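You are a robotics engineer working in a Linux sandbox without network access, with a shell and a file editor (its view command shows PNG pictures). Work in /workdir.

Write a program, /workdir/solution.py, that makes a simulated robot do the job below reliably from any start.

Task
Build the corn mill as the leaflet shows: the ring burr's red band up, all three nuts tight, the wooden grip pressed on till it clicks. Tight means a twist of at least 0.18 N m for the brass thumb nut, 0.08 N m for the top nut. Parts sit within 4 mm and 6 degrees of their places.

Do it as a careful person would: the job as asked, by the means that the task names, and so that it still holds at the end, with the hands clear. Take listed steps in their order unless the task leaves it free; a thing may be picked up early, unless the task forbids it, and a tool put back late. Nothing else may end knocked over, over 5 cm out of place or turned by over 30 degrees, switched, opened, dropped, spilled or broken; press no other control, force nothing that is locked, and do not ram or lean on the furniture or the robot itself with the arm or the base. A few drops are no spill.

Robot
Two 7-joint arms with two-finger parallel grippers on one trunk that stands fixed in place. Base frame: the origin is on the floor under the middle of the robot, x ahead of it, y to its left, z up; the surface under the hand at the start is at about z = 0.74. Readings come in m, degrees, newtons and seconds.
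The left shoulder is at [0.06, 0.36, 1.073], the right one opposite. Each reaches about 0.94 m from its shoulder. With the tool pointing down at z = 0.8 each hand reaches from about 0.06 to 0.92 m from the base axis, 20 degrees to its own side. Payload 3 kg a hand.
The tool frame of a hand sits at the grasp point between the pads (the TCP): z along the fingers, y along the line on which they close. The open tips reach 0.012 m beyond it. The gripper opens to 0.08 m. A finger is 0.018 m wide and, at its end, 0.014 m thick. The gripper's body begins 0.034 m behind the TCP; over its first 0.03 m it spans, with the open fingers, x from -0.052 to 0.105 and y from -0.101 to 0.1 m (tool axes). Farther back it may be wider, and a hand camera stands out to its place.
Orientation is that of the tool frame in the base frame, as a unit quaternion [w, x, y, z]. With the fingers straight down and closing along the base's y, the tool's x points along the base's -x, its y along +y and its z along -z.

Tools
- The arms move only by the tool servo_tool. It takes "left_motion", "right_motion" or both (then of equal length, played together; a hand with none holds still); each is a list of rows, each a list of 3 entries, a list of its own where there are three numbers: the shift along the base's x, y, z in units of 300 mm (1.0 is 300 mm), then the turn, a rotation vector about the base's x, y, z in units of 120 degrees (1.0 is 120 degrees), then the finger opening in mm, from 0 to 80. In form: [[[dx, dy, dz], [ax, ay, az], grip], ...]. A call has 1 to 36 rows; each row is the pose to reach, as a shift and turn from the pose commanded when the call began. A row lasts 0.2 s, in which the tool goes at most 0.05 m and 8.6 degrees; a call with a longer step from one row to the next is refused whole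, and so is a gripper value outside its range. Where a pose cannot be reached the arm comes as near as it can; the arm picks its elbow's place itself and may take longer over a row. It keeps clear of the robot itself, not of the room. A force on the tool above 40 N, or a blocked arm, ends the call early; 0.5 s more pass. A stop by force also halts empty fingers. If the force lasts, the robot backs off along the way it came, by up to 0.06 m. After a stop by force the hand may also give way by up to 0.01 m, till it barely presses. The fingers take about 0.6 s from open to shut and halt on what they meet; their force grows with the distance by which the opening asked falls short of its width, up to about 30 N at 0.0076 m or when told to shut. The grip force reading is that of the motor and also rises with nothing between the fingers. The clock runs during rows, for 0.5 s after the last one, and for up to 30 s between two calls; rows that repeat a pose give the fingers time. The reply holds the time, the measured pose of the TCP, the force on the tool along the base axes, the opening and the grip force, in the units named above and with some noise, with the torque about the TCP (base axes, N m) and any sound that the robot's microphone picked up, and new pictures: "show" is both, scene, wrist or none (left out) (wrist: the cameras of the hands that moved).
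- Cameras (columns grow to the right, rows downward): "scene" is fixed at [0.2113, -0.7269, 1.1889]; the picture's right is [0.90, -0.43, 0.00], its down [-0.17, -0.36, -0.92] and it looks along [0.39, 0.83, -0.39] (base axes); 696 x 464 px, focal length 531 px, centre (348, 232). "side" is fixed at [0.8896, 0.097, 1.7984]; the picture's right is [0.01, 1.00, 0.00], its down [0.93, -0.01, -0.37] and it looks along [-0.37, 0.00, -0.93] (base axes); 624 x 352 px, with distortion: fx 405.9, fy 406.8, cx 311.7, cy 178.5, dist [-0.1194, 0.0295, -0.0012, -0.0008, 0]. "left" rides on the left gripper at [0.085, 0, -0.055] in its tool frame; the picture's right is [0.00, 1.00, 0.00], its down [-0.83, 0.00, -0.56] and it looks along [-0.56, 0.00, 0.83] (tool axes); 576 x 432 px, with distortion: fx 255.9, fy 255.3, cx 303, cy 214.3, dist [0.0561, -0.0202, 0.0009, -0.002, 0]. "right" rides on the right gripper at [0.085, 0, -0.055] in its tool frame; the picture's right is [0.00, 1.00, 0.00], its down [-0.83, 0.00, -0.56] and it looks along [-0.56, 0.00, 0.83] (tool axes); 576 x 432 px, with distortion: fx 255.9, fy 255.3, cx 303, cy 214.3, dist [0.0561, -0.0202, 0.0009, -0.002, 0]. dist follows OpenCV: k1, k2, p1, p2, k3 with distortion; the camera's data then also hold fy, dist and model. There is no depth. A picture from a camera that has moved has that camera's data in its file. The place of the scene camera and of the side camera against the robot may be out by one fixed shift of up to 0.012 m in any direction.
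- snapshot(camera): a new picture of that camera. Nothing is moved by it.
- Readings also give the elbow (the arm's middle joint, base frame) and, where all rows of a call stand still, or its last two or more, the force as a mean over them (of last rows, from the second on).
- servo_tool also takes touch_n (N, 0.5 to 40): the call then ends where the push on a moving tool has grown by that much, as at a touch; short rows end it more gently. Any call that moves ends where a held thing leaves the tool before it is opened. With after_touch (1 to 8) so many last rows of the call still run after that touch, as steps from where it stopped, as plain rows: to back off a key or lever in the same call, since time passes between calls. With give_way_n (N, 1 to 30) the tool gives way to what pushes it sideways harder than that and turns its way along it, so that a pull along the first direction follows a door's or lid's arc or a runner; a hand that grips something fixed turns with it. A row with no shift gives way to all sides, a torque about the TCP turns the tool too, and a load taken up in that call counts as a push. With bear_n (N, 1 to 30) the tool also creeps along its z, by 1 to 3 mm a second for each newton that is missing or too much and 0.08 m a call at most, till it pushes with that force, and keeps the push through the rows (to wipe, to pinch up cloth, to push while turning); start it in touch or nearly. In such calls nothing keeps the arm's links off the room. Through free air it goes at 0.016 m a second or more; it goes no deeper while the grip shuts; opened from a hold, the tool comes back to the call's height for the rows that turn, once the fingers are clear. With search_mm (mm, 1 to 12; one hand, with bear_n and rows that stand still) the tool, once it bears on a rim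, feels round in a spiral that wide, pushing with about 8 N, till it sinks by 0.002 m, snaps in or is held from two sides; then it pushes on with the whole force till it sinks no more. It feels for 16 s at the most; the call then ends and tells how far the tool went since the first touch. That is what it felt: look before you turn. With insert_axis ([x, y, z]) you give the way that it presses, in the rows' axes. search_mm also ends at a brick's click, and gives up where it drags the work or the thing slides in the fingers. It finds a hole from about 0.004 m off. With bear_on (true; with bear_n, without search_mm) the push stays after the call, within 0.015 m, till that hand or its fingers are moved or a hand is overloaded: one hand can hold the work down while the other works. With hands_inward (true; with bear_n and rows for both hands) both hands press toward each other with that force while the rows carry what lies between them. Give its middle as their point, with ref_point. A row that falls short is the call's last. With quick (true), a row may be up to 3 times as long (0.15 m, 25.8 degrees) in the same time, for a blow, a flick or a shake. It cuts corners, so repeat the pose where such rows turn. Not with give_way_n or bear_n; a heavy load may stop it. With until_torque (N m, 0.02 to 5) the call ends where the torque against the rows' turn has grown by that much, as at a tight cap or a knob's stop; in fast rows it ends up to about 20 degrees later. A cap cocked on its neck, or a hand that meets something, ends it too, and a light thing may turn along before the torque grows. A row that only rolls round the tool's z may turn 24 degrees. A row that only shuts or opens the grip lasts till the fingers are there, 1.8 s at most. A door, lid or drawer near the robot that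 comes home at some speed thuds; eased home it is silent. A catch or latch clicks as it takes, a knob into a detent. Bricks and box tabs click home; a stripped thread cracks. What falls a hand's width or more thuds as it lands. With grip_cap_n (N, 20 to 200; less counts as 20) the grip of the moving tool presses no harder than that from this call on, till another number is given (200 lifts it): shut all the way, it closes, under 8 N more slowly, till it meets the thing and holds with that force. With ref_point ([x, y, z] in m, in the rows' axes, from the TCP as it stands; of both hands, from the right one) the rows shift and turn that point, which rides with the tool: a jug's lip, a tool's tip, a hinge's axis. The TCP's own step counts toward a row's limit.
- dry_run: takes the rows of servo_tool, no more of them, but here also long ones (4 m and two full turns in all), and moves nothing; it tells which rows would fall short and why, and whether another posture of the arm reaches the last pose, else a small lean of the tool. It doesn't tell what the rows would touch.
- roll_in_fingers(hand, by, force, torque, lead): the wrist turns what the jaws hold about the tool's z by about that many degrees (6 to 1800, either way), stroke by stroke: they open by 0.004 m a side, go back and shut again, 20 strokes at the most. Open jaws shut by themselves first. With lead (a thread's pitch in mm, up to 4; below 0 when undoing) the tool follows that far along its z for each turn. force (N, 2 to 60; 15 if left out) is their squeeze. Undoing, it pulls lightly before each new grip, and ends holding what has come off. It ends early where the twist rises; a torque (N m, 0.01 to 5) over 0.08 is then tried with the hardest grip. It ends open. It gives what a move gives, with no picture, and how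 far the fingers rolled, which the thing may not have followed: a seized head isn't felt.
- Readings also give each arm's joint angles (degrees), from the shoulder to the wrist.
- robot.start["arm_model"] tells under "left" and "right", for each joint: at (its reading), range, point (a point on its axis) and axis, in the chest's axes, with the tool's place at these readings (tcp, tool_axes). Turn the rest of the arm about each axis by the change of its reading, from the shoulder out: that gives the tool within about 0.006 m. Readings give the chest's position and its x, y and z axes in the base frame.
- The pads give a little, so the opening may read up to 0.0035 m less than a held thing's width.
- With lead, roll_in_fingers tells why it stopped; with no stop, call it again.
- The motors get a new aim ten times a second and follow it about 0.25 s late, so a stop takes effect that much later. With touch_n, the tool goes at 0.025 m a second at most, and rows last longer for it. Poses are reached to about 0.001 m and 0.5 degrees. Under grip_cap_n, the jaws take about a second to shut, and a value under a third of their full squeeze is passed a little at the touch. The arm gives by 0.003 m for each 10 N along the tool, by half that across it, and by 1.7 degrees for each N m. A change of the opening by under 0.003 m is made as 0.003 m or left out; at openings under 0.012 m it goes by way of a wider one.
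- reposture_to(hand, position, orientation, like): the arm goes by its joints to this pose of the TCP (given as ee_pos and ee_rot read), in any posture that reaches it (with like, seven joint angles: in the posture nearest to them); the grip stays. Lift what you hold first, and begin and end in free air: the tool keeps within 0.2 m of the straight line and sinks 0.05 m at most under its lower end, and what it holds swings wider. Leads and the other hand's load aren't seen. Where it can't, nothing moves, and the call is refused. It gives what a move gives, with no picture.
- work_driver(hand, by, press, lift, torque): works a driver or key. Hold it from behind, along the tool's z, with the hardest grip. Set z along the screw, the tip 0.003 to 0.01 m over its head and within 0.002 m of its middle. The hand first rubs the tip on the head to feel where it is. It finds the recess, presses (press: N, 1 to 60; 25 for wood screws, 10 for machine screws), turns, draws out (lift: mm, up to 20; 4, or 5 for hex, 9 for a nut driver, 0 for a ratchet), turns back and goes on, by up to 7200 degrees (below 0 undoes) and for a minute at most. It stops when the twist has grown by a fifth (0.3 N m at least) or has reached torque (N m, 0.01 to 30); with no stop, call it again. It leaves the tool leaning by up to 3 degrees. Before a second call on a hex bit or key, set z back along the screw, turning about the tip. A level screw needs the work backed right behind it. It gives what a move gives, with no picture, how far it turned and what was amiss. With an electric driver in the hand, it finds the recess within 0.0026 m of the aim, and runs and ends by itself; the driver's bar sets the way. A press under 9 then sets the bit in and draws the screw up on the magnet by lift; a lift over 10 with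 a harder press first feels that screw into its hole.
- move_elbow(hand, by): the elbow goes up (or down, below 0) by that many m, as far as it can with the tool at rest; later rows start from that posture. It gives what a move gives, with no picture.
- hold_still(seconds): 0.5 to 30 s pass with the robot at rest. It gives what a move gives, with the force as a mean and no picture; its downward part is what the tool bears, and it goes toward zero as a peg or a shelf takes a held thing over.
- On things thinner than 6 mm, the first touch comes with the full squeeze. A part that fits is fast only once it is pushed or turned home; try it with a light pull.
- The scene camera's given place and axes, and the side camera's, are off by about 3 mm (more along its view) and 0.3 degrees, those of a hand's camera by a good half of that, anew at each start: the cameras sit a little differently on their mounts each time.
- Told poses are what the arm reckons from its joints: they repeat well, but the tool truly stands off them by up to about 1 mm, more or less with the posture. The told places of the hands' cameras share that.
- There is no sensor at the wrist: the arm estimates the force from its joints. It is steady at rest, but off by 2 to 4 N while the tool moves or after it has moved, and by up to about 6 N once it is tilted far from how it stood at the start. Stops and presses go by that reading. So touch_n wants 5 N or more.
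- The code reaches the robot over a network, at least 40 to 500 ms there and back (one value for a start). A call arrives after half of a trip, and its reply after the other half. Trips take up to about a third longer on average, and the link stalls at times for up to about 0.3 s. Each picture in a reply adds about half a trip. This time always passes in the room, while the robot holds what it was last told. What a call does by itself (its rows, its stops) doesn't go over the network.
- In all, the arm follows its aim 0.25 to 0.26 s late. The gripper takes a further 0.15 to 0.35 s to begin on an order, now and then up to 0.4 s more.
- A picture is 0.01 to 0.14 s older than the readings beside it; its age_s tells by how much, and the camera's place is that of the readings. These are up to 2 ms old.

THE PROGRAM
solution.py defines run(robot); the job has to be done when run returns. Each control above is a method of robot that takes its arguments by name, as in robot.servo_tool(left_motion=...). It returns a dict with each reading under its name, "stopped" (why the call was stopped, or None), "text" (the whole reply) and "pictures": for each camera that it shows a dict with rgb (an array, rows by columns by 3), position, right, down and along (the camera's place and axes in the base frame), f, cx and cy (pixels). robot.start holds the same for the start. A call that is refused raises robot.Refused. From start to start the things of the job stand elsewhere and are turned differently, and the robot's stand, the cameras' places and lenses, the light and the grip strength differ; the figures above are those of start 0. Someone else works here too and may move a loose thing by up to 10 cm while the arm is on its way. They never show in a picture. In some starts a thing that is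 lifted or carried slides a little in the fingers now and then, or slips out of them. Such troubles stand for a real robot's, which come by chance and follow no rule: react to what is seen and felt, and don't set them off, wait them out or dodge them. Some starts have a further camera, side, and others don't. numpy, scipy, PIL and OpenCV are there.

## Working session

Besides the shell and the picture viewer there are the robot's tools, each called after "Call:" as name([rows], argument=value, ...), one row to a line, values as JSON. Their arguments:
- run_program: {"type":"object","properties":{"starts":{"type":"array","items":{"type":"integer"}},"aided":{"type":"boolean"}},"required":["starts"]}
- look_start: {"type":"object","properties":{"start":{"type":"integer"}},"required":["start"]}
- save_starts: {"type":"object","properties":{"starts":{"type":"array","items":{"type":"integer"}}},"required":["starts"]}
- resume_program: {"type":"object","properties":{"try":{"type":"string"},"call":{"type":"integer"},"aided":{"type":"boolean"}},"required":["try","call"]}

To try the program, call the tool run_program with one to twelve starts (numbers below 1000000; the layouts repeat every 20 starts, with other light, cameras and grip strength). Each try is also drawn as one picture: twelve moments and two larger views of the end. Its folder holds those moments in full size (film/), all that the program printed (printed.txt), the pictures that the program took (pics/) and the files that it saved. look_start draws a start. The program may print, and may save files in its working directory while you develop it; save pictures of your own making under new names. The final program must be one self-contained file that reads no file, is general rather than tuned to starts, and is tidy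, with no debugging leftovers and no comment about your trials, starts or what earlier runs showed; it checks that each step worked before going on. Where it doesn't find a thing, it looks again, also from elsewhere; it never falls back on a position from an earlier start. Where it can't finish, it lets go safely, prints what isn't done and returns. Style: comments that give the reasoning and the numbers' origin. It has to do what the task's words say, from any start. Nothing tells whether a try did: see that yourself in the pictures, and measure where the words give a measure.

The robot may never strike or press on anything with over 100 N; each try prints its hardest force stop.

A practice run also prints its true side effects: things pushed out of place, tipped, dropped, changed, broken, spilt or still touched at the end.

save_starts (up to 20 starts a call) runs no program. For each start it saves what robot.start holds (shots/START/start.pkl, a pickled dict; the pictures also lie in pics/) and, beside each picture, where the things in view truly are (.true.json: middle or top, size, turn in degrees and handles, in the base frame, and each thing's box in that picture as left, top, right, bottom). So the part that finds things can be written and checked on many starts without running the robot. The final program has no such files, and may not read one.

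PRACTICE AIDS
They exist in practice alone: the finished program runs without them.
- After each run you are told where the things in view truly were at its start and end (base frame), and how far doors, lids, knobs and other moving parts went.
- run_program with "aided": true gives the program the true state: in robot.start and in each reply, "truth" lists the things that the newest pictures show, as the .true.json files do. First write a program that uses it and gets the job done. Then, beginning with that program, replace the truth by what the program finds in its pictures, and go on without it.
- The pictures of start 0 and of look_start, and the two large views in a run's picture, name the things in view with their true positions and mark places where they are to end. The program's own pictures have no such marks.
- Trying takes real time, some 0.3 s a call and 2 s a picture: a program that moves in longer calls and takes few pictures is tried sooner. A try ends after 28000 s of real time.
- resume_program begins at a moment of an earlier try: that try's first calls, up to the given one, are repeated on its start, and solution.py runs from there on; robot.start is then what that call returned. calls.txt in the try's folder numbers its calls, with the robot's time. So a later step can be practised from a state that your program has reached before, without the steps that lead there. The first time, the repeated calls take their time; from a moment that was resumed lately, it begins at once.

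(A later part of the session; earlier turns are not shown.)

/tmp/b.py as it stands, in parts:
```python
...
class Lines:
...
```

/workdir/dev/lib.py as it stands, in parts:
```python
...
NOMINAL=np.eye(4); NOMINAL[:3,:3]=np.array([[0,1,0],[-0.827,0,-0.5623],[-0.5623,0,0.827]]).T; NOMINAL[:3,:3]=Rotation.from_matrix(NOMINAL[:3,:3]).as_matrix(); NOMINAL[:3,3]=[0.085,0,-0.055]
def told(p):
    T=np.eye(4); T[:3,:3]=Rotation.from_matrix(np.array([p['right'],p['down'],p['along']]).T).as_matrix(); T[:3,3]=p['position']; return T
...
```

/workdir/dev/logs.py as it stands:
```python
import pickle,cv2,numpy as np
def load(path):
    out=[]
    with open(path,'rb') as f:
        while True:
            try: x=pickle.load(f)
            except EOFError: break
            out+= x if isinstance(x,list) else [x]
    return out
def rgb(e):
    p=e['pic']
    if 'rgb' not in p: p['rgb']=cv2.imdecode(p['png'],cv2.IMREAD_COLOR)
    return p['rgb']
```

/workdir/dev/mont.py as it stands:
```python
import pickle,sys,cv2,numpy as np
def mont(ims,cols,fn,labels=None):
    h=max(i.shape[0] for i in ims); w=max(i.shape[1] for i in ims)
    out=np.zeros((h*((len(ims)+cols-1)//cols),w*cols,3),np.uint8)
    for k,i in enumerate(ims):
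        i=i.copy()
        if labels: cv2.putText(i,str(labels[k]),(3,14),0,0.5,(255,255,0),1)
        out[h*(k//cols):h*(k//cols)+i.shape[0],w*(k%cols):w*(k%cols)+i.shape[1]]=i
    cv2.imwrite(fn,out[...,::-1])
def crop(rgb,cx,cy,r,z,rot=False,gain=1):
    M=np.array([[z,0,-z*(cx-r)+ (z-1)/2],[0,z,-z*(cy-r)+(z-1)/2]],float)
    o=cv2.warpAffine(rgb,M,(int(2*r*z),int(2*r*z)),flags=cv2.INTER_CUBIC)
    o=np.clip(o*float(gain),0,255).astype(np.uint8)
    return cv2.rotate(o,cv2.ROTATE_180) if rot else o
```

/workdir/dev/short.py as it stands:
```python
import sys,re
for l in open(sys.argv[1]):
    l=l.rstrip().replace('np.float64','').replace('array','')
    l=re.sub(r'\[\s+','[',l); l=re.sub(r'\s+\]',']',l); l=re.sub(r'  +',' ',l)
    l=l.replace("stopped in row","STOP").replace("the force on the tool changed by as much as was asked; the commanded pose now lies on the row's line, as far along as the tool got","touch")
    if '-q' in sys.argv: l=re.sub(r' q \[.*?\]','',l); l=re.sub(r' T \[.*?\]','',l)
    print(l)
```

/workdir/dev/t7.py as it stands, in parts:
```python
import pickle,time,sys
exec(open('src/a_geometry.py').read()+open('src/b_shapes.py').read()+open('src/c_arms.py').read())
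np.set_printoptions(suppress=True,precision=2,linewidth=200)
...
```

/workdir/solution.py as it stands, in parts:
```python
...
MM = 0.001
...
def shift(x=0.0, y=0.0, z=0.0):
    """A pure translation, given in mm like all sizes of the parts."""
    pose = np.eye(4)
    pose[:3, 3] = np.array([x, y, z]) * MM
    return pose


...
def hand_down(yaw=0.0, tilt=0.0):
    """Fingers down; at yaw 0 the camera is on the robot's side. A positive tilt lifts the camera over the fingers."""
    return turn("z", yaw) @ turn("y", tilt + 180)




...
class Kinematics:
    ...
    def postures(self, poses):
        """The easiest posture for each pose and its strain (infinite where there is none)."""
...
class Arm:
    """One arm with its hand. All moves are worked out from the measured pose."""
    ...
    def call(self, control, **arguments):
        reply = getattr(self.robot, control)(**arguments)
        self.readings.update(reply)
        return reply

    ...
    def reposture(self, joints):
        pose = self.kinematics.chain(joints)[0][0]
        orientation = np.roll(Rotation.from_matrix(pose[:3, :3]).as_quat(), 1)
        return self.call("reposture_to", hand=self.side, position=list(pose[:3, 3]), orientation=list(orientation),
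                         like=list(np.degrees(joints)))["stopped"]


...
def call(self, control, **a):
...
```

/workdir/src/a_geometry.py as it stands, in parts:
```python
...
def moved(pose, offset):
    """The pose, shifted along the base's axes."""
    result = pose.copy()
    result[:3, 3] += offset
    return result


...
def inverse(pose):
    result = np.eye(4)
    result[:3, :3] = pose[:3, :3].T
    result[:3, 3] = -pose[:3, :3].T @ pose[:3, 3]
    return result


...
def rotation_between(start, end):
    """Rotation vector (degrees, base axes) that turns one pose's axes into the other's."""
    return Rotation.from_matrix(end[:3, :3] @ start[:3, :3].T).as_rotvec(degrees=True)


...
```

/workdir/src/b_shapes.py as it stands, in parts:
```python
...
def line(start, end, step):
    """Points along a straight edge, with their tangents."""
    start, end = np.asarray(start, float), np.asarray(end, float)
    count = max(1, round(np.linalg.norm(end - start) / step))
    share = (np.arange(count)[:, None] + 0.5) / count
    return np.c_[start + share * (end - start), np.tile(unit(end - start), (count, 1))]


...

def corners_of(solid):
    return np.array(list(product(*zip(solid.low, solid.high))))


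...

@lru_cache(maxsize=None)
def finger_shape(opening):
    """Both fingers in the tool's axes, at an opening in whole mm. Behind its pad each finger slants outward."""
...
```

View /workdir/v/a.png

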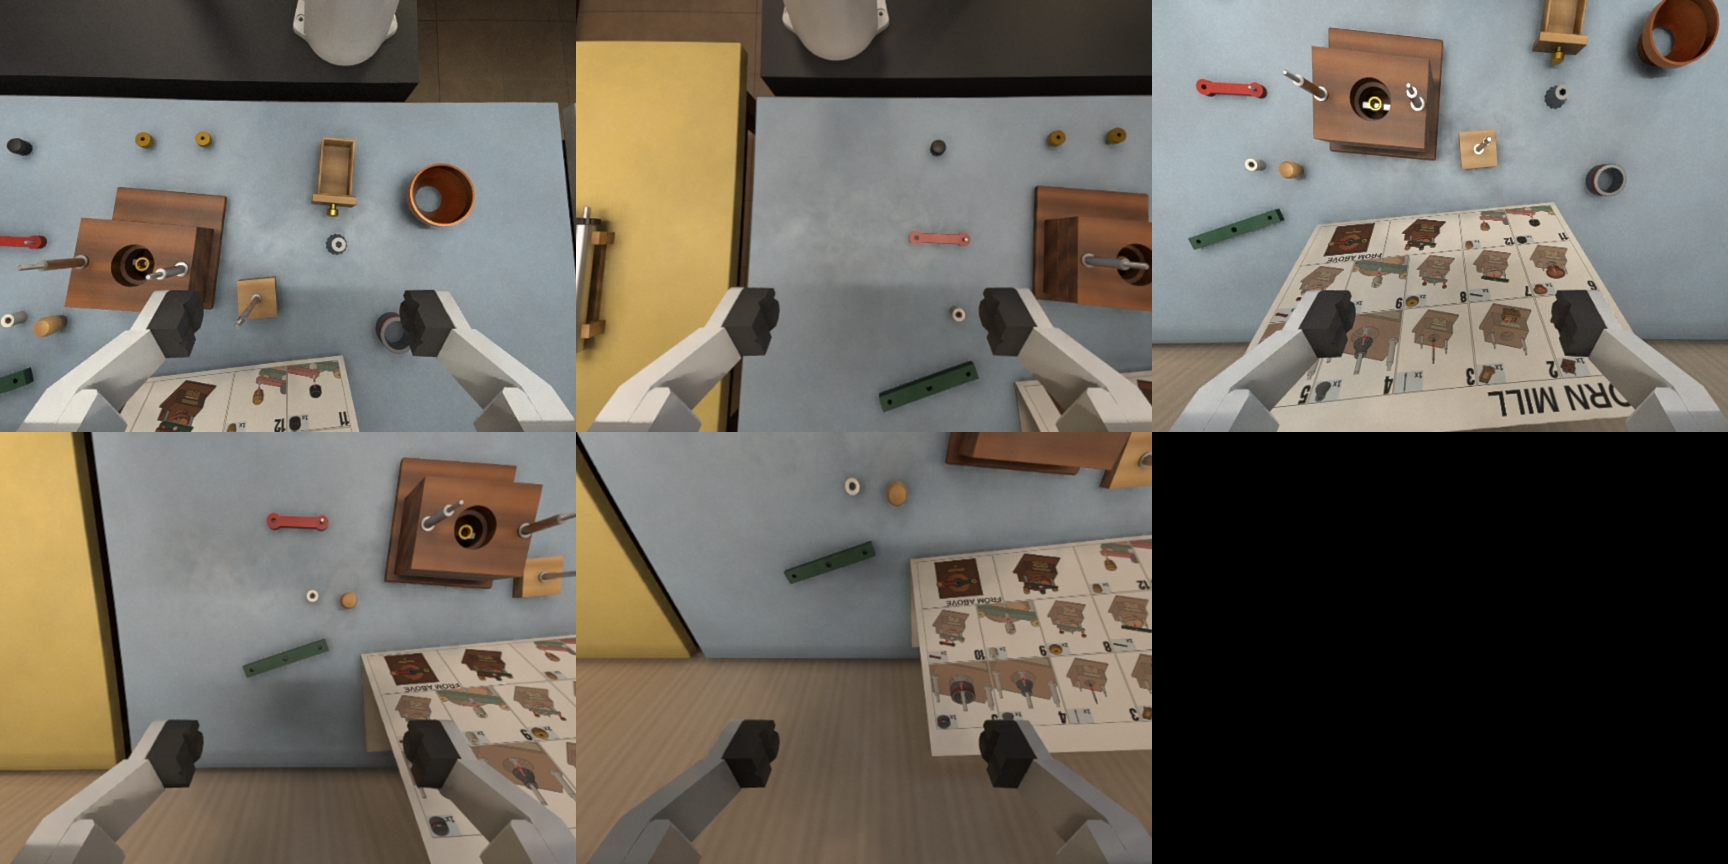

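```bash
cd /workdir && export OMP_NUM_THREADS=1 OPENBLAS_NUM_THREADS=1 && cat > /tmp/s2.py <<'E'
import sys; sys.path.insert(0,'dev')
from lib import *
for s in range(0,20,2):
    st=pickle.load(open('shots/%d/start.pkl'%s,'rb')); out=[]
    for h in('left','right'):
        T=moved(np.eye(4),st[h+'_ee_pos']); T[:3,:3]=Rotation.from_quat(np.roll(st[h+'_ee_rot'],-1)).as_matrix()
        M=inverse(T)@told(st['pictures'][h]); p=st['pictures'][h]
        out+=[(M[:3,3]/MM).round(1),rotation_between(NOMINAL,M).round(2),round(p['f']),np.array(st[h+'_ee_pos'])]
    print(s,*out)
print([k for k in st]); print({k:v for k,v in p.items() if k!='rgb'})
E
python /tmp/s2.py; sed -n 1,60p runs/009_start101/notes.txt | cut -c1-260
```

```text
0 [ 86.1  -1.2 -54.3] [ 0.05  0.04 -0.11] 256 [0.58 0.29 1.04] [ 85.2   0.  -54.9] [ 0.03  0.02 -0.1 ] 256 [ 0.52 -0.19  1.12]
2 [ 85.2  -1.5 -54.1] [ 0.07 -0.    0.02] 256 [0.41 0.05 1.08] [ 85.2  -0.2 -55.1] [ 0.05 -0.01 -0.06] 256 [ 0.53 -0.37  1.02]
4 [ 86.5   0.4 -54.5] [ 0.09 -0.05  0.06] 256 [0.5  0.23 1.12] [ 85.1   0.1 -54.9] [ 0.05 -0.04  0.08] 256 [ 0.54 -0.21  1.08]
6 [ 85.9   0.9 -54.6] [-0.02 -0.01  0.04] 256 [0.53 0.01 1.1 ] [ 84.9   0.1 -55. ] [ 0.01  0.04 -0.01] 256 [ 0.46 -0.44  1.07]
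8 [ 86.1  -1.1 -54.3] [ 0.08 -0.02  0.04] 256 [0.48 0.08 1.02] [ 85.1  -0.2 -54.9] [ 0.05 -0.01  0.05] 256 [ 0.41 -0.31  1.04]
10 [ 85.7   1.2 -54.3] [ 0.   -0.02 -0.02] 256 [0.52 0.16 1.05] [ 85.2   0.  -55. ] [-0.01 -0.03 -0.08] 256 [ 0.47 -0.31  1.03]
12 [ 84.   -0.6 -54.4] [-0.04  0.04 -0.03] 256 [0.6  0.11 1.11] [ 85.2  -0.1 -54.9] [-0.06  0.03 -0.  ] 256 [ 0.53 -0.36  1.02]
14 [ 84.8   1.3 -54.5] [0.1  0.07 0.05] 256 [0.41 0.06 1.07] [ 84.6  -0.1 -54.9] [0.06 0.03 0.01] 256 [ 0.44 -0.29  1.08]
16 [ 83.8   1.  -54.5] [-0.05 -0.01  0.09] 256 [0.6  0.23 1.09] [ 84.9  -0.1 -54.8] [-0.03 -0.02  0.08] 256 [ 0.54 -0.25  1.08]
18 [ 84.3  -1.1 -54.2] [ 0.03  0.   -0.04] 256 [0.5  0.15 1.1 ] [ 85.2  -0.1 -55.1] [ 0.06  0.07 -0.02] 256 [ 0.57 -0.36  1.01]
['stopped', 'text', 't', 'left_ee_pos', 'left_ee_rot', 'left_contact_force', 'left_torque', 'left_gripper_width', 'left_gripper_force', 'left_joint angles', 'left_elbow', 'right_ee_pos', 'right_ee_rot', 'right_contact_force', 'right_torque', 'right_gripper_width', 'right_gripper_force', 'right_joint angles', 'right_elbow', 'chest position', 'chest axes', 'pictures', 'arm_model']
{'position': array([ 0.48, -0.36,  1.07]), 'right': array([ 0.,  1., -0.]), 'down': array([ 0.83, -0.  ,  0.56]), 'along': array([ 0.56, -0.  , -0.83]), 'f': 255.9, 'cx': 303.0, 'cy': 214.3, 'fy': 255.3, 'dist': array([ 0.06, -0.02,  0.  , -0.  ,  0.  ]), 'model': 'radial', 'age_s': 0.049}
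route 1 hops 0.1s
#1 repos left  t 2.1 (2.1) p [0.4794 0.2797 1.0836] F [ 1.  -0.6  2.1] T [ 0.23 -0.19 -0.14] w 79.9 0.1 q [ 10   4  -2 110   5 105   7] 
route 1 hops 0.4s
#3 repos right  t 4.1 (1.6) p [ 0.4791 -0.2801  1.0831] F [-0.6  0.2  1. ] T [-0.02  0.09 -0.1 ] w 79.9 0.0 q [  8   4   0 110   5 105   7] 
route 1 hops 0.2s
#5 repos right  t 6.8 (2.8) p [ 0.2999 -0.7001  1.1501] F [-0.1  0.2  1. ] T [-0.23  0.05 -0.11] w 79.9 0.0 q [-52 -26  -2 133  -1  73  -9] 
route 1 hops 0.1s
#6 repos left  t 8.9 (1.8) p [0.6337 0.1696 1.1144] F [1.8 1.9 0.4] T [-0.12  0.07 -0.08] w 79.9 0.1 q [ 15  27   2  73   6 105  16] 
route 2 hops 0.1s
#8 repos left  t 11.0 (1.9) p [0.5547 0.5213 1.1594] F [-1.2 -0.6 -1. ] T [ 0.16 -0.13  0.  ] w 79.9 0.1 q [-15   0  -4 103   3  88   4] 
#9 repos left  t 13.4 (2.1) p [0.3012 0.7005 1.1502] F [-1.4  0.3 -1.7] T [-0.15 -0.13 -0.11] w 79.9 0.1 q [-52 -26  -2 133  -1  72  -9] 
route 2 hops 0.1s
#10 repos right  t 16.0 (2.2) p [ 0.5551 -0.522   1.159 ] F [-1.1  0.5  0. ] T [-0.15  0.07  0.01] w 79.9 0.0 q [-21   0   2 103   2  89   4] 
#11 repos right  t 17.9 (1.9) p [ 0.6325 -0.1703  1.1141] F [-0.5 -1.6  1.3] T [-0.11  0.12 -0.23] w 79.9 0.1 q [ 14  26   3  73   6 104  17] 
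route 1 hops 0.1s
#13 repos right  t 20.6 (2.4) p [ 0.6004 -0.1203  1.1202] F [-1.1 -0.8  0. ] T [-0.04  0.03 -0.12] w 79.9 0.0 q [ 20   3   5 108  -3  64  26] 
===== meal drawer call 14
PLAN meal drawer 1.6s (np.float64(1.3), 'right', 1, 0, array([54., 41., 13., 98.,  8., 47., 66.]), 0, array([ -7.,  24.,  58., 144., -72.,  33., -66.]))
#15 servo right  t 24.1 (2.5) p [ 0.6004 -0.1203  1.1203] F [-1.  -0.8  0. ] T [-0.02  0.03 -0.12] w 69.0 0.0 q [ 20   3   5 108  -3  64  26] 
route 1 hops 0.2s
#16 repos right  t 26.1 (2.2) p [0.3011 0.2498 0.8216] F [ 0.3 -0.2  0.5] T [-0.16  0.12  0.08] w 69.0 0.1 q [54 41 13 98  8 47 66] 
   LOOK 5 hover meal drawer [0.293, 0.251, 0.758] in body [-237.6 -158.9    0. ] yaw 174 tilt 0 [0.74, 0.776] 
#18 servo right  t 27.3 (0.8) p [0.3008 0.2502 0.79  ] F [-0.3 -0.1  2.6] T [-0.21  0.07  0.01] w 69.0 0.1 q [54 44 13 97  7 44 65] 
   LOOK 6 near meal drawer [0.293, 0.251, 0.758] in body [-237.6 -158.9    0. ] yaw 174 tilt 0 [0.74, 0.776] 
#20 servo right {'touch_n': 8} t 29.1 (1.6) p [0.301  0.2497 0.7623] F [-0.3 -1.1  2.3] T [ 0.12 -0.05 -0.03] w 69.0 0.1 q [55 48 13 96  7 42 65] 
#21 servo right  t 29.9 (0.6) p [0.301  0.2499 0.7624] F [-0.8 -0.5  2.2] T [ 0.06 -0.05 -0.04] w 69.0 0.1 q [55 48 12 96  7 43 65] 
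#22 servo right  t 31.8 (2.3) p [0.301  0.2498 0.7623] F [-0.6 -0.8  2.1] T [ 0.1  -0.03 -0.03] w 55.4 39.3 q [55 48 12 96  7 43 65] 
#23 servo right  t 33.1 (2.8) p [0.3008 0.2505 0.8116] F [ 0.1  0.1 -0.1] T [-0.14  0.18 -0.04] w 55.4 38.1 q [54 42 13 98  8 46 66] 
   LOOK 7 lifted meal drawer [0.293, 0.252, 0.807] in body [-239.2 -158.9   49. ] yaw 175 tilt 0 [0.789, 0.826] 
route 2 hops 3.2s
#25 repos right  t 39.2 (10.2) p [0.3208 0.0102 0.8824] F [-0.2  1.9 -0.4] T [-0.19  0.11 -0.09] w 55.4 38.6 q [-19  11  72 148 -52  30 -81] 
#26 repos right  t 40.4 (2.4) p [0.3203 0.0095 0.8319] F [-0.3  0.2 -0.3] T [-0.03 -0.05  0.06] w 55.4 38.8 q [ -6  23  57 145 -71  31 -67] 
#27 servo right  t 41.1 (1.1) p [0.3202 0.0098 0.8316] F [-0.5  0.5 -0.6] T [-0.13 -0.1   0.06] w 55.4 39.7 q [ -5  23  56 144 -71  32 -67] 
   LOOK 8 over meal drawer [0.328, 0.01, 0.827] in body [  -0.7 -185.5   68. ] yaw 0 tilt 1 [0.808, 0.846] 
#29 servo right  t 42.6 (2.1) p [0.3445 0.0083 0.7828] F [-1.4 -0.7 -1.1] T [ 0.01 -0.17 -0.06] w 55.4 39.2 q [  0  33  47 139 -83  33 -62] 
   LOOK 9 front meal drawer [0.352, 0.008, 0.778] in body [   0.9 -161.5   19. ] yaw 0 tilt 1 [0.759, 0.796] 
#31 servo right {'touch_n': 6} t 43.7 (1.5) p [0.343  0.0097 0.7773] F [-0.9  1.2  0. ] T [-0.23 -0.1  -0.15] w 55.4 39.1 q [  1  34  46 138 -85  33 -60] 
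   LOOK 10 front meal drawer [0.351, 0.009, 0.773] in body [  -0.1 -162.5   15. ] yaw 0 tilt 0 [0.755, 0.791] 
#33 servo right {'touch_n': 6} t 47.6 (6.6) p [0.3909 0.0076 0.7781] F [-1.6  1.5 -0.4] T [-0.36 -0.07 -0.24] w 55.4 38.4 q [  0  36  44 134 -82  33 -67] 
   LOOK 11 in meal drawer [0.399, 0.007, 0.773] in body [   1.  -114.5   15. ] yaw 0 tilt 1 [0.755, 0.792] 
#35 servo right {'touch_n': 6} t 48.9 (2.3) p [0.3903 0.0079 0.7768] F [ 0.  -0.4  3.1] T [-0.22  0.02 -0.21] w 55.4 39.2 q [  0  36  44 134 -83  33 -66] 
   LOOK 12 in meal drawer [0.398, 0.008, 0.772] in body [   0.  -115.5   14. ] yaw 0 tilt 0 [0.754, 0.79] 
#37 servo right  t 50.4 (1.5) p [0.3902 0.008  0.7752] F [-1.2  0.8 -0.5] T [-0.34 -0.07 -0.12] w 65.7 0.0 q [  0  36  44 134 -83  33 -66] 
#38 servo right  t 51.6 (1.2) p [0.3898 0.0081 0.809 ] F [-0.7  0.4 -1.8] T [-0.07 -0.02 -0.4 ] w 65.7 0.1 q [ -3  31  48 136 -76  32 -71] 
   LOOK 13 released meal drawer [0.398, 0.008, 0.772] in body [   0.  -115.5   14. ] yaw 0 tilt 0 [0.754, 0.79] 
#40 servo right  t 52.9 (1.0) p [0.3342 0.0094 0.8101] F [-0.8  2.   0.8] T [-0.21  0.01 -0.16] w 29.7 0.0 q [ -2  27  51 142 -78  32 -64] 
#41 servo right  t 53.9 (1.2) p [0.3341 0.0093 0.81  ] F [-0.7  1.5  0.3] T [-0.16  0.05 -0.14] w 29.7 0.0 q [ -2  28  51 142 -77  32 -64] 
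#42 servo right {'touch_n': 8} t 55.7 (1.4) p [0.333  0.0091 0.778 ] F [-1.8  1.5  1.1] T [-0.19 -0.06 -0.15] w 29.7 0.2 q [  2  33  46 140 -85  33 -58] 
#43 servo right {'touch_n': 8} t 58.7 (4.0) p [0.3907 0.0086 0.7776] F [-2.   1.6  0. ] T [-0.23 -0.14 -0.21] w 29.7 0.0 q [  0  36  44 134 -83  32 -67] 
   LOOK 14 pushing meal drawer [0.448, 0.007, 0.772] in body [  0.2 -65.5  14. ] yaw 0 tilt 0 [0.754, 0.79] 
#45 servo right {'touch_n': 6} t 61.1 (2.9) p [0.3988 0.0081 0.7785] F [-2.5  0.3 -1.5] T [-0.13 -0.08 -0.15] w 29.7 0.1 q [  0  36  43 133 -82  32 -68] ["stopped in row 8 (right hand): the force on the tool changed by as much as was asked; the commanded pose 
   LOOK 15 pushed meal drawer [0.456, 0.007, 0.772] in body [  0.  -57.5  14. ] yaw 0 tilt 0 [0.754, 0.79] 
#47 servo right  t 62.2 (1.1) p [0.3855 0.008  0.7779] F [ 0.9  0.2 -0.2] T [ 0.04 -0.01 -0.13] w 29.7 0.0 q [  0  35  44 134 -83  32 -66] 
#48 servo right  t 63.7 (1.4) p [0.3757 0.0083 0.8498] F [-1.5  0.8 -0.4] T [-0.27 -0.04 -0.22] w 29.7 0.0 q [ -8  22  54 140 -66  31 -77] 
   LOOK 16 after meal drawer [0.456, 0.007, 0.772] in body [  0.  -57.5  14. ] yaw 0 tilt 0 [0.754, 0.79] 
   LOOK 16 after mill body [0.458, 0.007, 0.82] in body [0. 0. 0.] yaw 0 tilt 0 [0.74, 0.901] 
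===== spindle call 49
PLAN spindle 0.9s (np.float64(0.2), 'right', 0, 180, array([ 45.,  40.,  11.,  84.,  -8.,  58., -32.]), 240, array([  44.,   11.,   -3.,  124.,    1.,   45., -109.]))
#50 servo right  t 66.1 (1.5) p [0.3757 0.0084 0.8497] F [-1.3  0.8 -0.2] T [-0.28 -0.01 -0.23] w 21.5 0.1 q [ -8  22  54 140 -66  31 -77] 
route 2 hops 0.4s
```

```bash
cd /workdir && python dev/short.py runs/014_start0/notes.txt -q | cut -c1-230 | grep -E "STATE|LOOK|heard|=====|touch" | head -70; cat runs/014_start0/printed.txt | tail -20; python - <<'E'
import pickle
L=pickle.load(open('/workdir/dev/layouts.pkl','rb'))
print([( [x[3] for x in L[s] if x[0]=='spindle'],[x[3] for x in L[s] if x[0]=='peg block']) for s in range(20)])
E
```

```text
===== top nut call 0
 LOOK 0 hover top nut [0.533, -0.339, 0.75] in body [-26.6 431.2 0.] yaw -46 tilt 0 [0.74, 0.76]
 LOOK 1 near top nut [0.533, -0.339, 0.75] in body [-26.6 431.2 0.] yaw -46 tilt 0 [0.74, 0.76]
#7 servo right {'touch_n': 8} t 756.7 (1.6) p [0.5331 -0.3387 0.7595] F [1. -1.9 -1.3] w 39.5 0.1
 LOOK 2 lifted top nut [0.533, -0.34, 0.799] in body [-26.7 432.2 49.] yaw -46 tilt 0 [0.789, 0.809]
 LOOK 3 over top nut [0.553, 0.093, 0.968] in body [-1.3 -0.5 218.] yaw 9 tilt 0 [0.958, 0.978]
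 LOOK 4 entry top nut [0.552, 0.093, 0.948] in body [-0.3 -0.4 198.] yaw 9 tilt 0 [0.938, 0.958]
#19 servo right {'touch_n': 5} t 771.5 (7.1) p [0.5513 0.0928 0.9464] F [-0.3 -1.5 -1.7] w 24.7 29.4 ["STOP 11 (right hand): touch"]
 LOOK 5 touch top nut [0.552, 0.093, 0.937] in body [-0.3 -0.4 187.] yaw 9 tilt 0 [0.927, 0.947]
 LOOK 5 touch spindle [0.552, 0.093, 0.862] in body [-0.3 -0.4 50.] yaw 59 tilt 0 [0.79, 0.933]
 LOOK 5 touch crank [0.513, 0.098, 0.919] in body [1. 0. 164.] yaw -2 tilt 4 [0.904, 0.933]
STATE touch tool -6 nut -177.0 z 0.927 sp -127.0 0.79 rel -50 crank 172.0 4 F [-0.3 -1.5 -1.7] tcp [0.5513 0.0928 0.9464] [0.554, 0.115, 0.82]
STATE run deg 240 down 3.5 side 0.0 tool 134 nut -57.0 z 0.926 sp -128.0 0.79 rel 71 crank 173.0 4 F [-0.6 -2.3 6.8] tcp [0.5524 0.0929 0.9466] [0.554, 0.115, 0.82]
STATE run deg 240 down 3.5 side 0.0 tool 134 nut 62.0 z 0.925 sp -132.0 0.79 rel -166 crank 173.0 4 F [1.4 -3. 4.2] tcp [0.5526 0.0924 0.9453] [0.554, 0.115, 0.82]
STATE run deg 240 down 3.5 side 0.0 tool 134 nut -178.0 z 0.925 sp -133.0 0.79 rel -45 crank 173.0 4 F [-1.2 -0.6 4.1] tcp [0.5521 0.0929 0.9452] [0.554, 0.115, 0.82]
STATE run deg 240 down 3.5 side 0.0 tool 134 nut -59.0 z 0.924 sp -135.0 0.79 rel 76 crank 172.0 4 F [-0.5 -1.9 2.9] tcp [0.5524 0.0926 0.9444] [0.554, 0.115, 0.82]
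STATE run deg 240 down 3.5 side 0.0 tool 134 nut 61.0 z 0.923 sp -136.0 0.79 rel -163 crank 172.0 4 F [0. -1.7 1.8] tcp [0.5525 0.0931 0.9437] [0.554, 0.115, 0.82]
STATE run deg 240 down 3.5 side 0.0 tool 134 nut -180.0 z 0.922 sp -138.0 0.79 rel -42 crank 172.0 4 F [1.8 -2.7 5.6] tcp [0.5524 0.0923 0.9432] [0.554, 0.115, 0.82]
STATE run deg 240 down 3.5 side 0.0 tool 135 nut -57.0 z 0.922 sp -137.0 0.79 rel 80 crank 170.0 5 F [3.3 -4.2 6.1] tcp [0.5539 0.0913 0.9426] [0.554, 0.115, 0.82]
STATE run deg 240 down 3.5 side 0.0 tool 134 nut 62.0 z 0.921 sp -141.0 0.79 rel -157 crank 169.0 4 F [-1.2 -3.8 4.3] tcp [0.5527 0.0927 0.9415] [0.554, 0.115, 0.82]
STATE run deg 240 down 3.5 side 0.0 tool 134 nut -178.0 z 0.921 sp -153.0 0.79 rel -25 crank 152.0 3 F [-2.6 -2.5 5.2] tcp [0.5523 0.0929 0.941] [0.554, 0.115, 0.82]
STATE deg 60 down 5.0 side 0.0 tool -46 nut 122.0 z 0.921 sp 148.0 0.79 rel -26 crank 102.0 3 F [0.2 -0.9 4.9] tcp [0.5518 0.0933 0.9405] [0.554, 0.115, 0.82]
STATE deg 60 down 7.0 side 0.0 tool -45 nut 62.0 z 0.92 sp 92.0 0.79 rel -30 crank 47.0 3 F [-0.9 -1.7 9.4] tcp [0.5516 0.0944 0.9407] [0.554, 0.115, 0.82]
STATE deg 60 down 7.0 side 3.0 tool -46 nut 2.0 z 0.92 sp 34.0 0.79 rel -32 crank -10.0 3 F [-1.2 -3.1 10.2] tcp [0.5523 0.0955 0.9412] [0.554, 0.115, 0.82]
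STATE deg 60 down 7.0 side 4.5 tool -46 nut -59.0 z 0.92 sp -22.0 0.79 rel -37 crank -68.0 3 F [-3.5 -7.9 10.] tcp [0.5524 0.0967 0.9407] [0.554, 0.114, 0.82]
STATE deg 60 down 8.5 side 4.5 tool -46 nut -120.0 z 0.92 sp -79.0 0.79 rel -41 crank -125.0 2 F [-3.8 -6.4 13.4] tcp [0.552 0.0962 0.9409] [0.554, 0.114, 0.82]
STATE deg 60 down 8.5 side 6.0 tool -46 nut -179.0 z 0.92 sp -139.0 0.79 rel -40 crank 177.0 2 F [-4.7 -13.4 14.6] tcp [0.553 0.0952 0.9406] [0.554, 0.115, 0.82]
STATE steer tool 15 nut -177.0 z 0.92 sp -136.0 0.79 rel -41 crank 174.0 3 F [-1.5 -2.1 -3.1] tcp [0.5508 0.0934 0.941] [0.554, 0.115, 0.82]
 LOOK 6 after top nut [0.553, 0.094, 0.931] in body [-1.2 -1.5 180.] yaw 9 tilt 1 [0.92, 0.941]
 LOOK 6 after crank [0.514, 0.098, 0.919] in body [0. -1.4 166.] yaw -0 tilt 3 [0.906, 0.933]
 LOOK 7 crank crank [0.514, 0.098, 0.919] in body [0. -1.4 166.] yaw -0 tilt 3 [0.906, 0.933]
===== wooden grip call 71
 LOOK 8 hover wooden grip [0.514, -0.11, 0.756] in body [16.3 205.4 0.] yaw 111 tilt 0 [0.74, 0.773]
 LOOK 9 near wooden grip [0.514, -0.11, 0.756] in body [16.3 205.4 0.] yaw 111 tilt 0 [0.74, 0.773]
#78 servo right {'touch_n': 8} t 909.2 (1.4) p [0.5141 -0.1111 0.7704] F [-1.2 -0.8 -1.4] w 40.8 0.2
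 LOOK 10 lifted wooden grip [0.514, -0.11, 0.805] in body [16.3 205.4 49.] yaw 111 tilt 0 [0.789, 0.822]
 LOOK 11 over wooden grip [0.475, 0.101, 0.973] in body [77.1 -0.3 216.] yaw 150 tilt 0 [0.956, 0.99]
 LOOK 12 entry wooden grip [0.476, 0.101, 0.951] in body [76.1 -0.4 194.] yaw 150 tilt 0 [0.934, 0.967]
 LOOK 12 entry crank [0.514, 0.098, 0.919] in body [0. -1.4 166.] yaw -0 tilt 3 [0.906, 0.933]
#90 servo right {'touch_n': 6} t 923.6 (7.9) p [0.4751 0.1013 0.9475] F [-2.1 -0.9 0.5] w 26.8 30.5 ["STOP 14 (right hand): touch"]
 LOOK 13 touch wooden grip [0.475, 0.102, 0.933] in body [77.2 -1.3 177.] yaw 150 tilt 0 [0.917, 0.95]
 LOOK 13 touch crank [0.514, 0.098, 0.919] in body [0. -2.1 164.] yaw 1 tilt 4 [0.904, 0.933]
 LOOK 14 press wooden grip [0.475, 0.102, 0.933] in body [77.2 -1.3 176.] yaw 150 tilt 0 [0.916, 0.95]
 LOOK 14 press crank [0.514, 0.098, 0.919] in body [0. -2.1 164.] yaw 1 tilt 4 [0.904, 0.933]
 LOOK 15 press wooden grip [0.475, 0.102, 0.933] in body [77.2 -1.3 176.] yaw 150 tilt 0 [0.916, 0.949]
 LOOK 15 press crank [0.514, 0.098, 0.919] in body [0. -2.1 164.] yaw 1 tilt 4 [0.904, 0.933]
 LOOK 16 press wooden grip [0.475, 0.102, 0.933] in body [77.2 -1.3 176.] yaw 150 tilt 1 [0.916, 0.949]
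 LOOK 16 press crank [0.514, 0.098, 0.919] in body [0. -1.4 164.] yaw -0 tilt 4 [0.904, 0.933]
 LOOK 17 press wooden grip [0.475, 0.102, 0.932] in body [77.2 -1.3 175.] yaw 150 tilt 1 [0.915, 0.949]
 LOOK 17 press crank [0.514, 0.098, 0.919] in body [0. -1.4 164.] yaw -0 tilt 4 [0.904, 0.933]
 LOOK 18 press wooden grip [0.475, 0.102, 0.932] in body [77.2 -1.3 175.] yaw 150 tilt 1 [0.915, 0.949]
 LOOK 18 press crank [0.514, 0.098, 0.919] in body [0. -1.4 164.] yaw -0 tilt 4 [0.904, 0.933]
 LOOK 19 press wooden grip [0.475, 0.102, 0.932] in body [77.2 -1.3 175.] yaw 150 tilt 1 [0.915, 0.949]
 LOOK 19 press crank [0.514, 0.098, 0.919] in body [0. -1.4 164.] yaw -0 tilt 4 [0.904, 0.933]
#104 servo right t 934.2 (4.0) p [0.4746 0.1021 0.9452] F [-5.3 -2. 16.6] w 26.8 30.1 ['heard: snap']
 LOOK 20 press wooden grip [0.475, 0.102, 0.931] in body [77.2 -1.3 174.] yaw 150 tilt 4 [0.914, 0.949]
 LOOK 20 press crank [0.514, 0.098, 0.918] in body [0. -1.4 164.] yaw -0 tilt 4 [0.904, 0.933]
 LOOK 21 press wooden grip [0.475, 0.102, 0.931] in body [77.2 -1.3 174.] yaw 150 tilt 4 [0.914, 0.949]
 LOOK 21 press crank [0.515, 0.098, 0.919] in body [-1. -1.5 164.] yaw -0 tilt 4 [0.904, 0.933]
 LOOK 22 pull wooden grip [0.475, 0.101, 0.936] in body [77.1 -0.3 179.] yaw 150 tilt 1 [0.919, 0.953]
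 LOOK 22 pull crank [0.513, 0.097, 0.921] in body [0.9 -1. 170.] yaw 1 tilt 1 [0.91, 0.933]
 LOOK 23 placed wooden grip [0.475, 0.101, 0.932] in body [77.1 -0.3 174.] yaw 150 tilt 4 [0.914, 0.949]
 LOOK 24 after wooden grip [0.475, 0.101, 0.932] in body [77.1 -0.3 174.] yaw 150 tilt 4 [0.914, 0.95]
 LOOK 24 after mill body [0.554, 0.115, 0.82] in body [0. 0. 0.] yaw -0 tilt 0 [0.74, 0.901]
 LOOK 24 after spindle [0.553, 0.093, 0.862] in body [-1.3 -0.5 50.] yaw 53 tilt 1 [0.79, 0.934]
 LOOK 25 end crank [0.514, 0.097, 0.919] in body [-0.1 -1.1 165.] yaw 1 tilt 4 [0.905, 0.933]
 LOOK 25 end top nut [0.554, 0.094, 0.931] in body [-2.2 -1.6 181.] yaw 13 tilt 1 [0.921, 0.941]
[([-86.0], [-86.0]), ([-90.0], [-90.0]), ([-97.0], [-97.0]), ([-72.0], [-72.0]), ([-85.0], [-85.0]), ([-56.0], [-56.0]), ([-79.0], [-79.0]), ([-96.0], [-96.0]), ([-77.0], [-77.0]), ([-69.0], [-69.0]), ([-76.0], [-76.0]), ([-109.0], [-109.0]), ([-71.0], [-71.0]), ([-113.0], [-113.0]), ([-70.0], [-70.0]), ([-102.0], [-102.0]), ([-69.0], [-69.0]), ([-81.0], [-81.0]), ([-124.0], [-124.0]), ([-80.0], [-80.0])]
```

```bash
cd /workdir && cp src/f_eyes.py /tmp/f_eyes_old.py && python - <<'E'
s=open('src/b_shapes.py').read()
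s=s.replace('''def corners_of(solid):''','''class Lines:
    """Bare straight edges, which hide nothing."""

    def __init__(self, ends):
        self.ends = np.array(ends, float) * MM
        self.middle = self.ends.mean((0, 1))

    def edges(self, eye, step):
        return np.vstack([line(start, end, step) for start, end in self.ends])

    @staticmethod
    def hides(points, eye, margin):
        return np.zeros(len(points), bool)


def corners_of(solid):''')
s=s.replace('''@lru_cache(maxsize=None)
def hand_shape''','''def pad_edges(opening):
    """The four edges of each black finger tip that the hand's own camera sees sharply."""
    edges = [((9.05, 2.5, 9.2), (9.05, 9, 9.2)), ((-8.25, 2.5, -5.9), (-8.25, 7.5, -5.9)),
             ((9.15, 9.35, 8), (9.15, 9.35, -4.5)), ((6.75, 7.95, -6.25), (-6.25, 7.95, -6.25))]
    return Lines([[(x, side * (opening / 2 + y), z) for x, y, z in edge] for edge in edges for side in (-1, 1)])


@lru_cache(maxsize=None)
def hand_shape''')
open('src/b_shapes.py','w').write(s)
E
cat > dev/collect.py <<'E'

# ---- data collection (development only)
import pickle
def run(robot):
    readings=dict(robot.start); arms=[Arm(robot,s,readings) for s in('left','right')]
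    def log(arm,tag,shot):
        pic=dict(shot); pic['png']=cv2.imencode('.png',pic.pop('rgb'))[1]
        with open('log.pkl','ab') as f: pickle.dump(dict(tag=tag,pic=pic,pose=arm.pose,w=arm.opening,hand=arm.side,truth=readings.get('truth'),held=None,in_hand=None),f)
    for arm in arms: log(arm,'start',robot.start['pictures'][arm.side])
    for x,y,z,tilt in((0.45,0.28,1.18,40),(0.56,0.22,1.2,15)):
        for arm,sign in zip(arms,(1,-1)):
            pose=moved(hand_down(0,tilt),[x,y*sign,z])@shift(-85,0,55)
            arm.reposture(arm.kinematics.postures([pose])[0][0])
        for arm in arms:
            arm.call('hold_still',seconds=0.5)
            log(arm,'survey',arm.call('snapshot',camera=arm.side)['pictures'][arm.side])
E
cat src/[a-e]*.py dev/collect.py > solution.py
```

```text
(no output)
```

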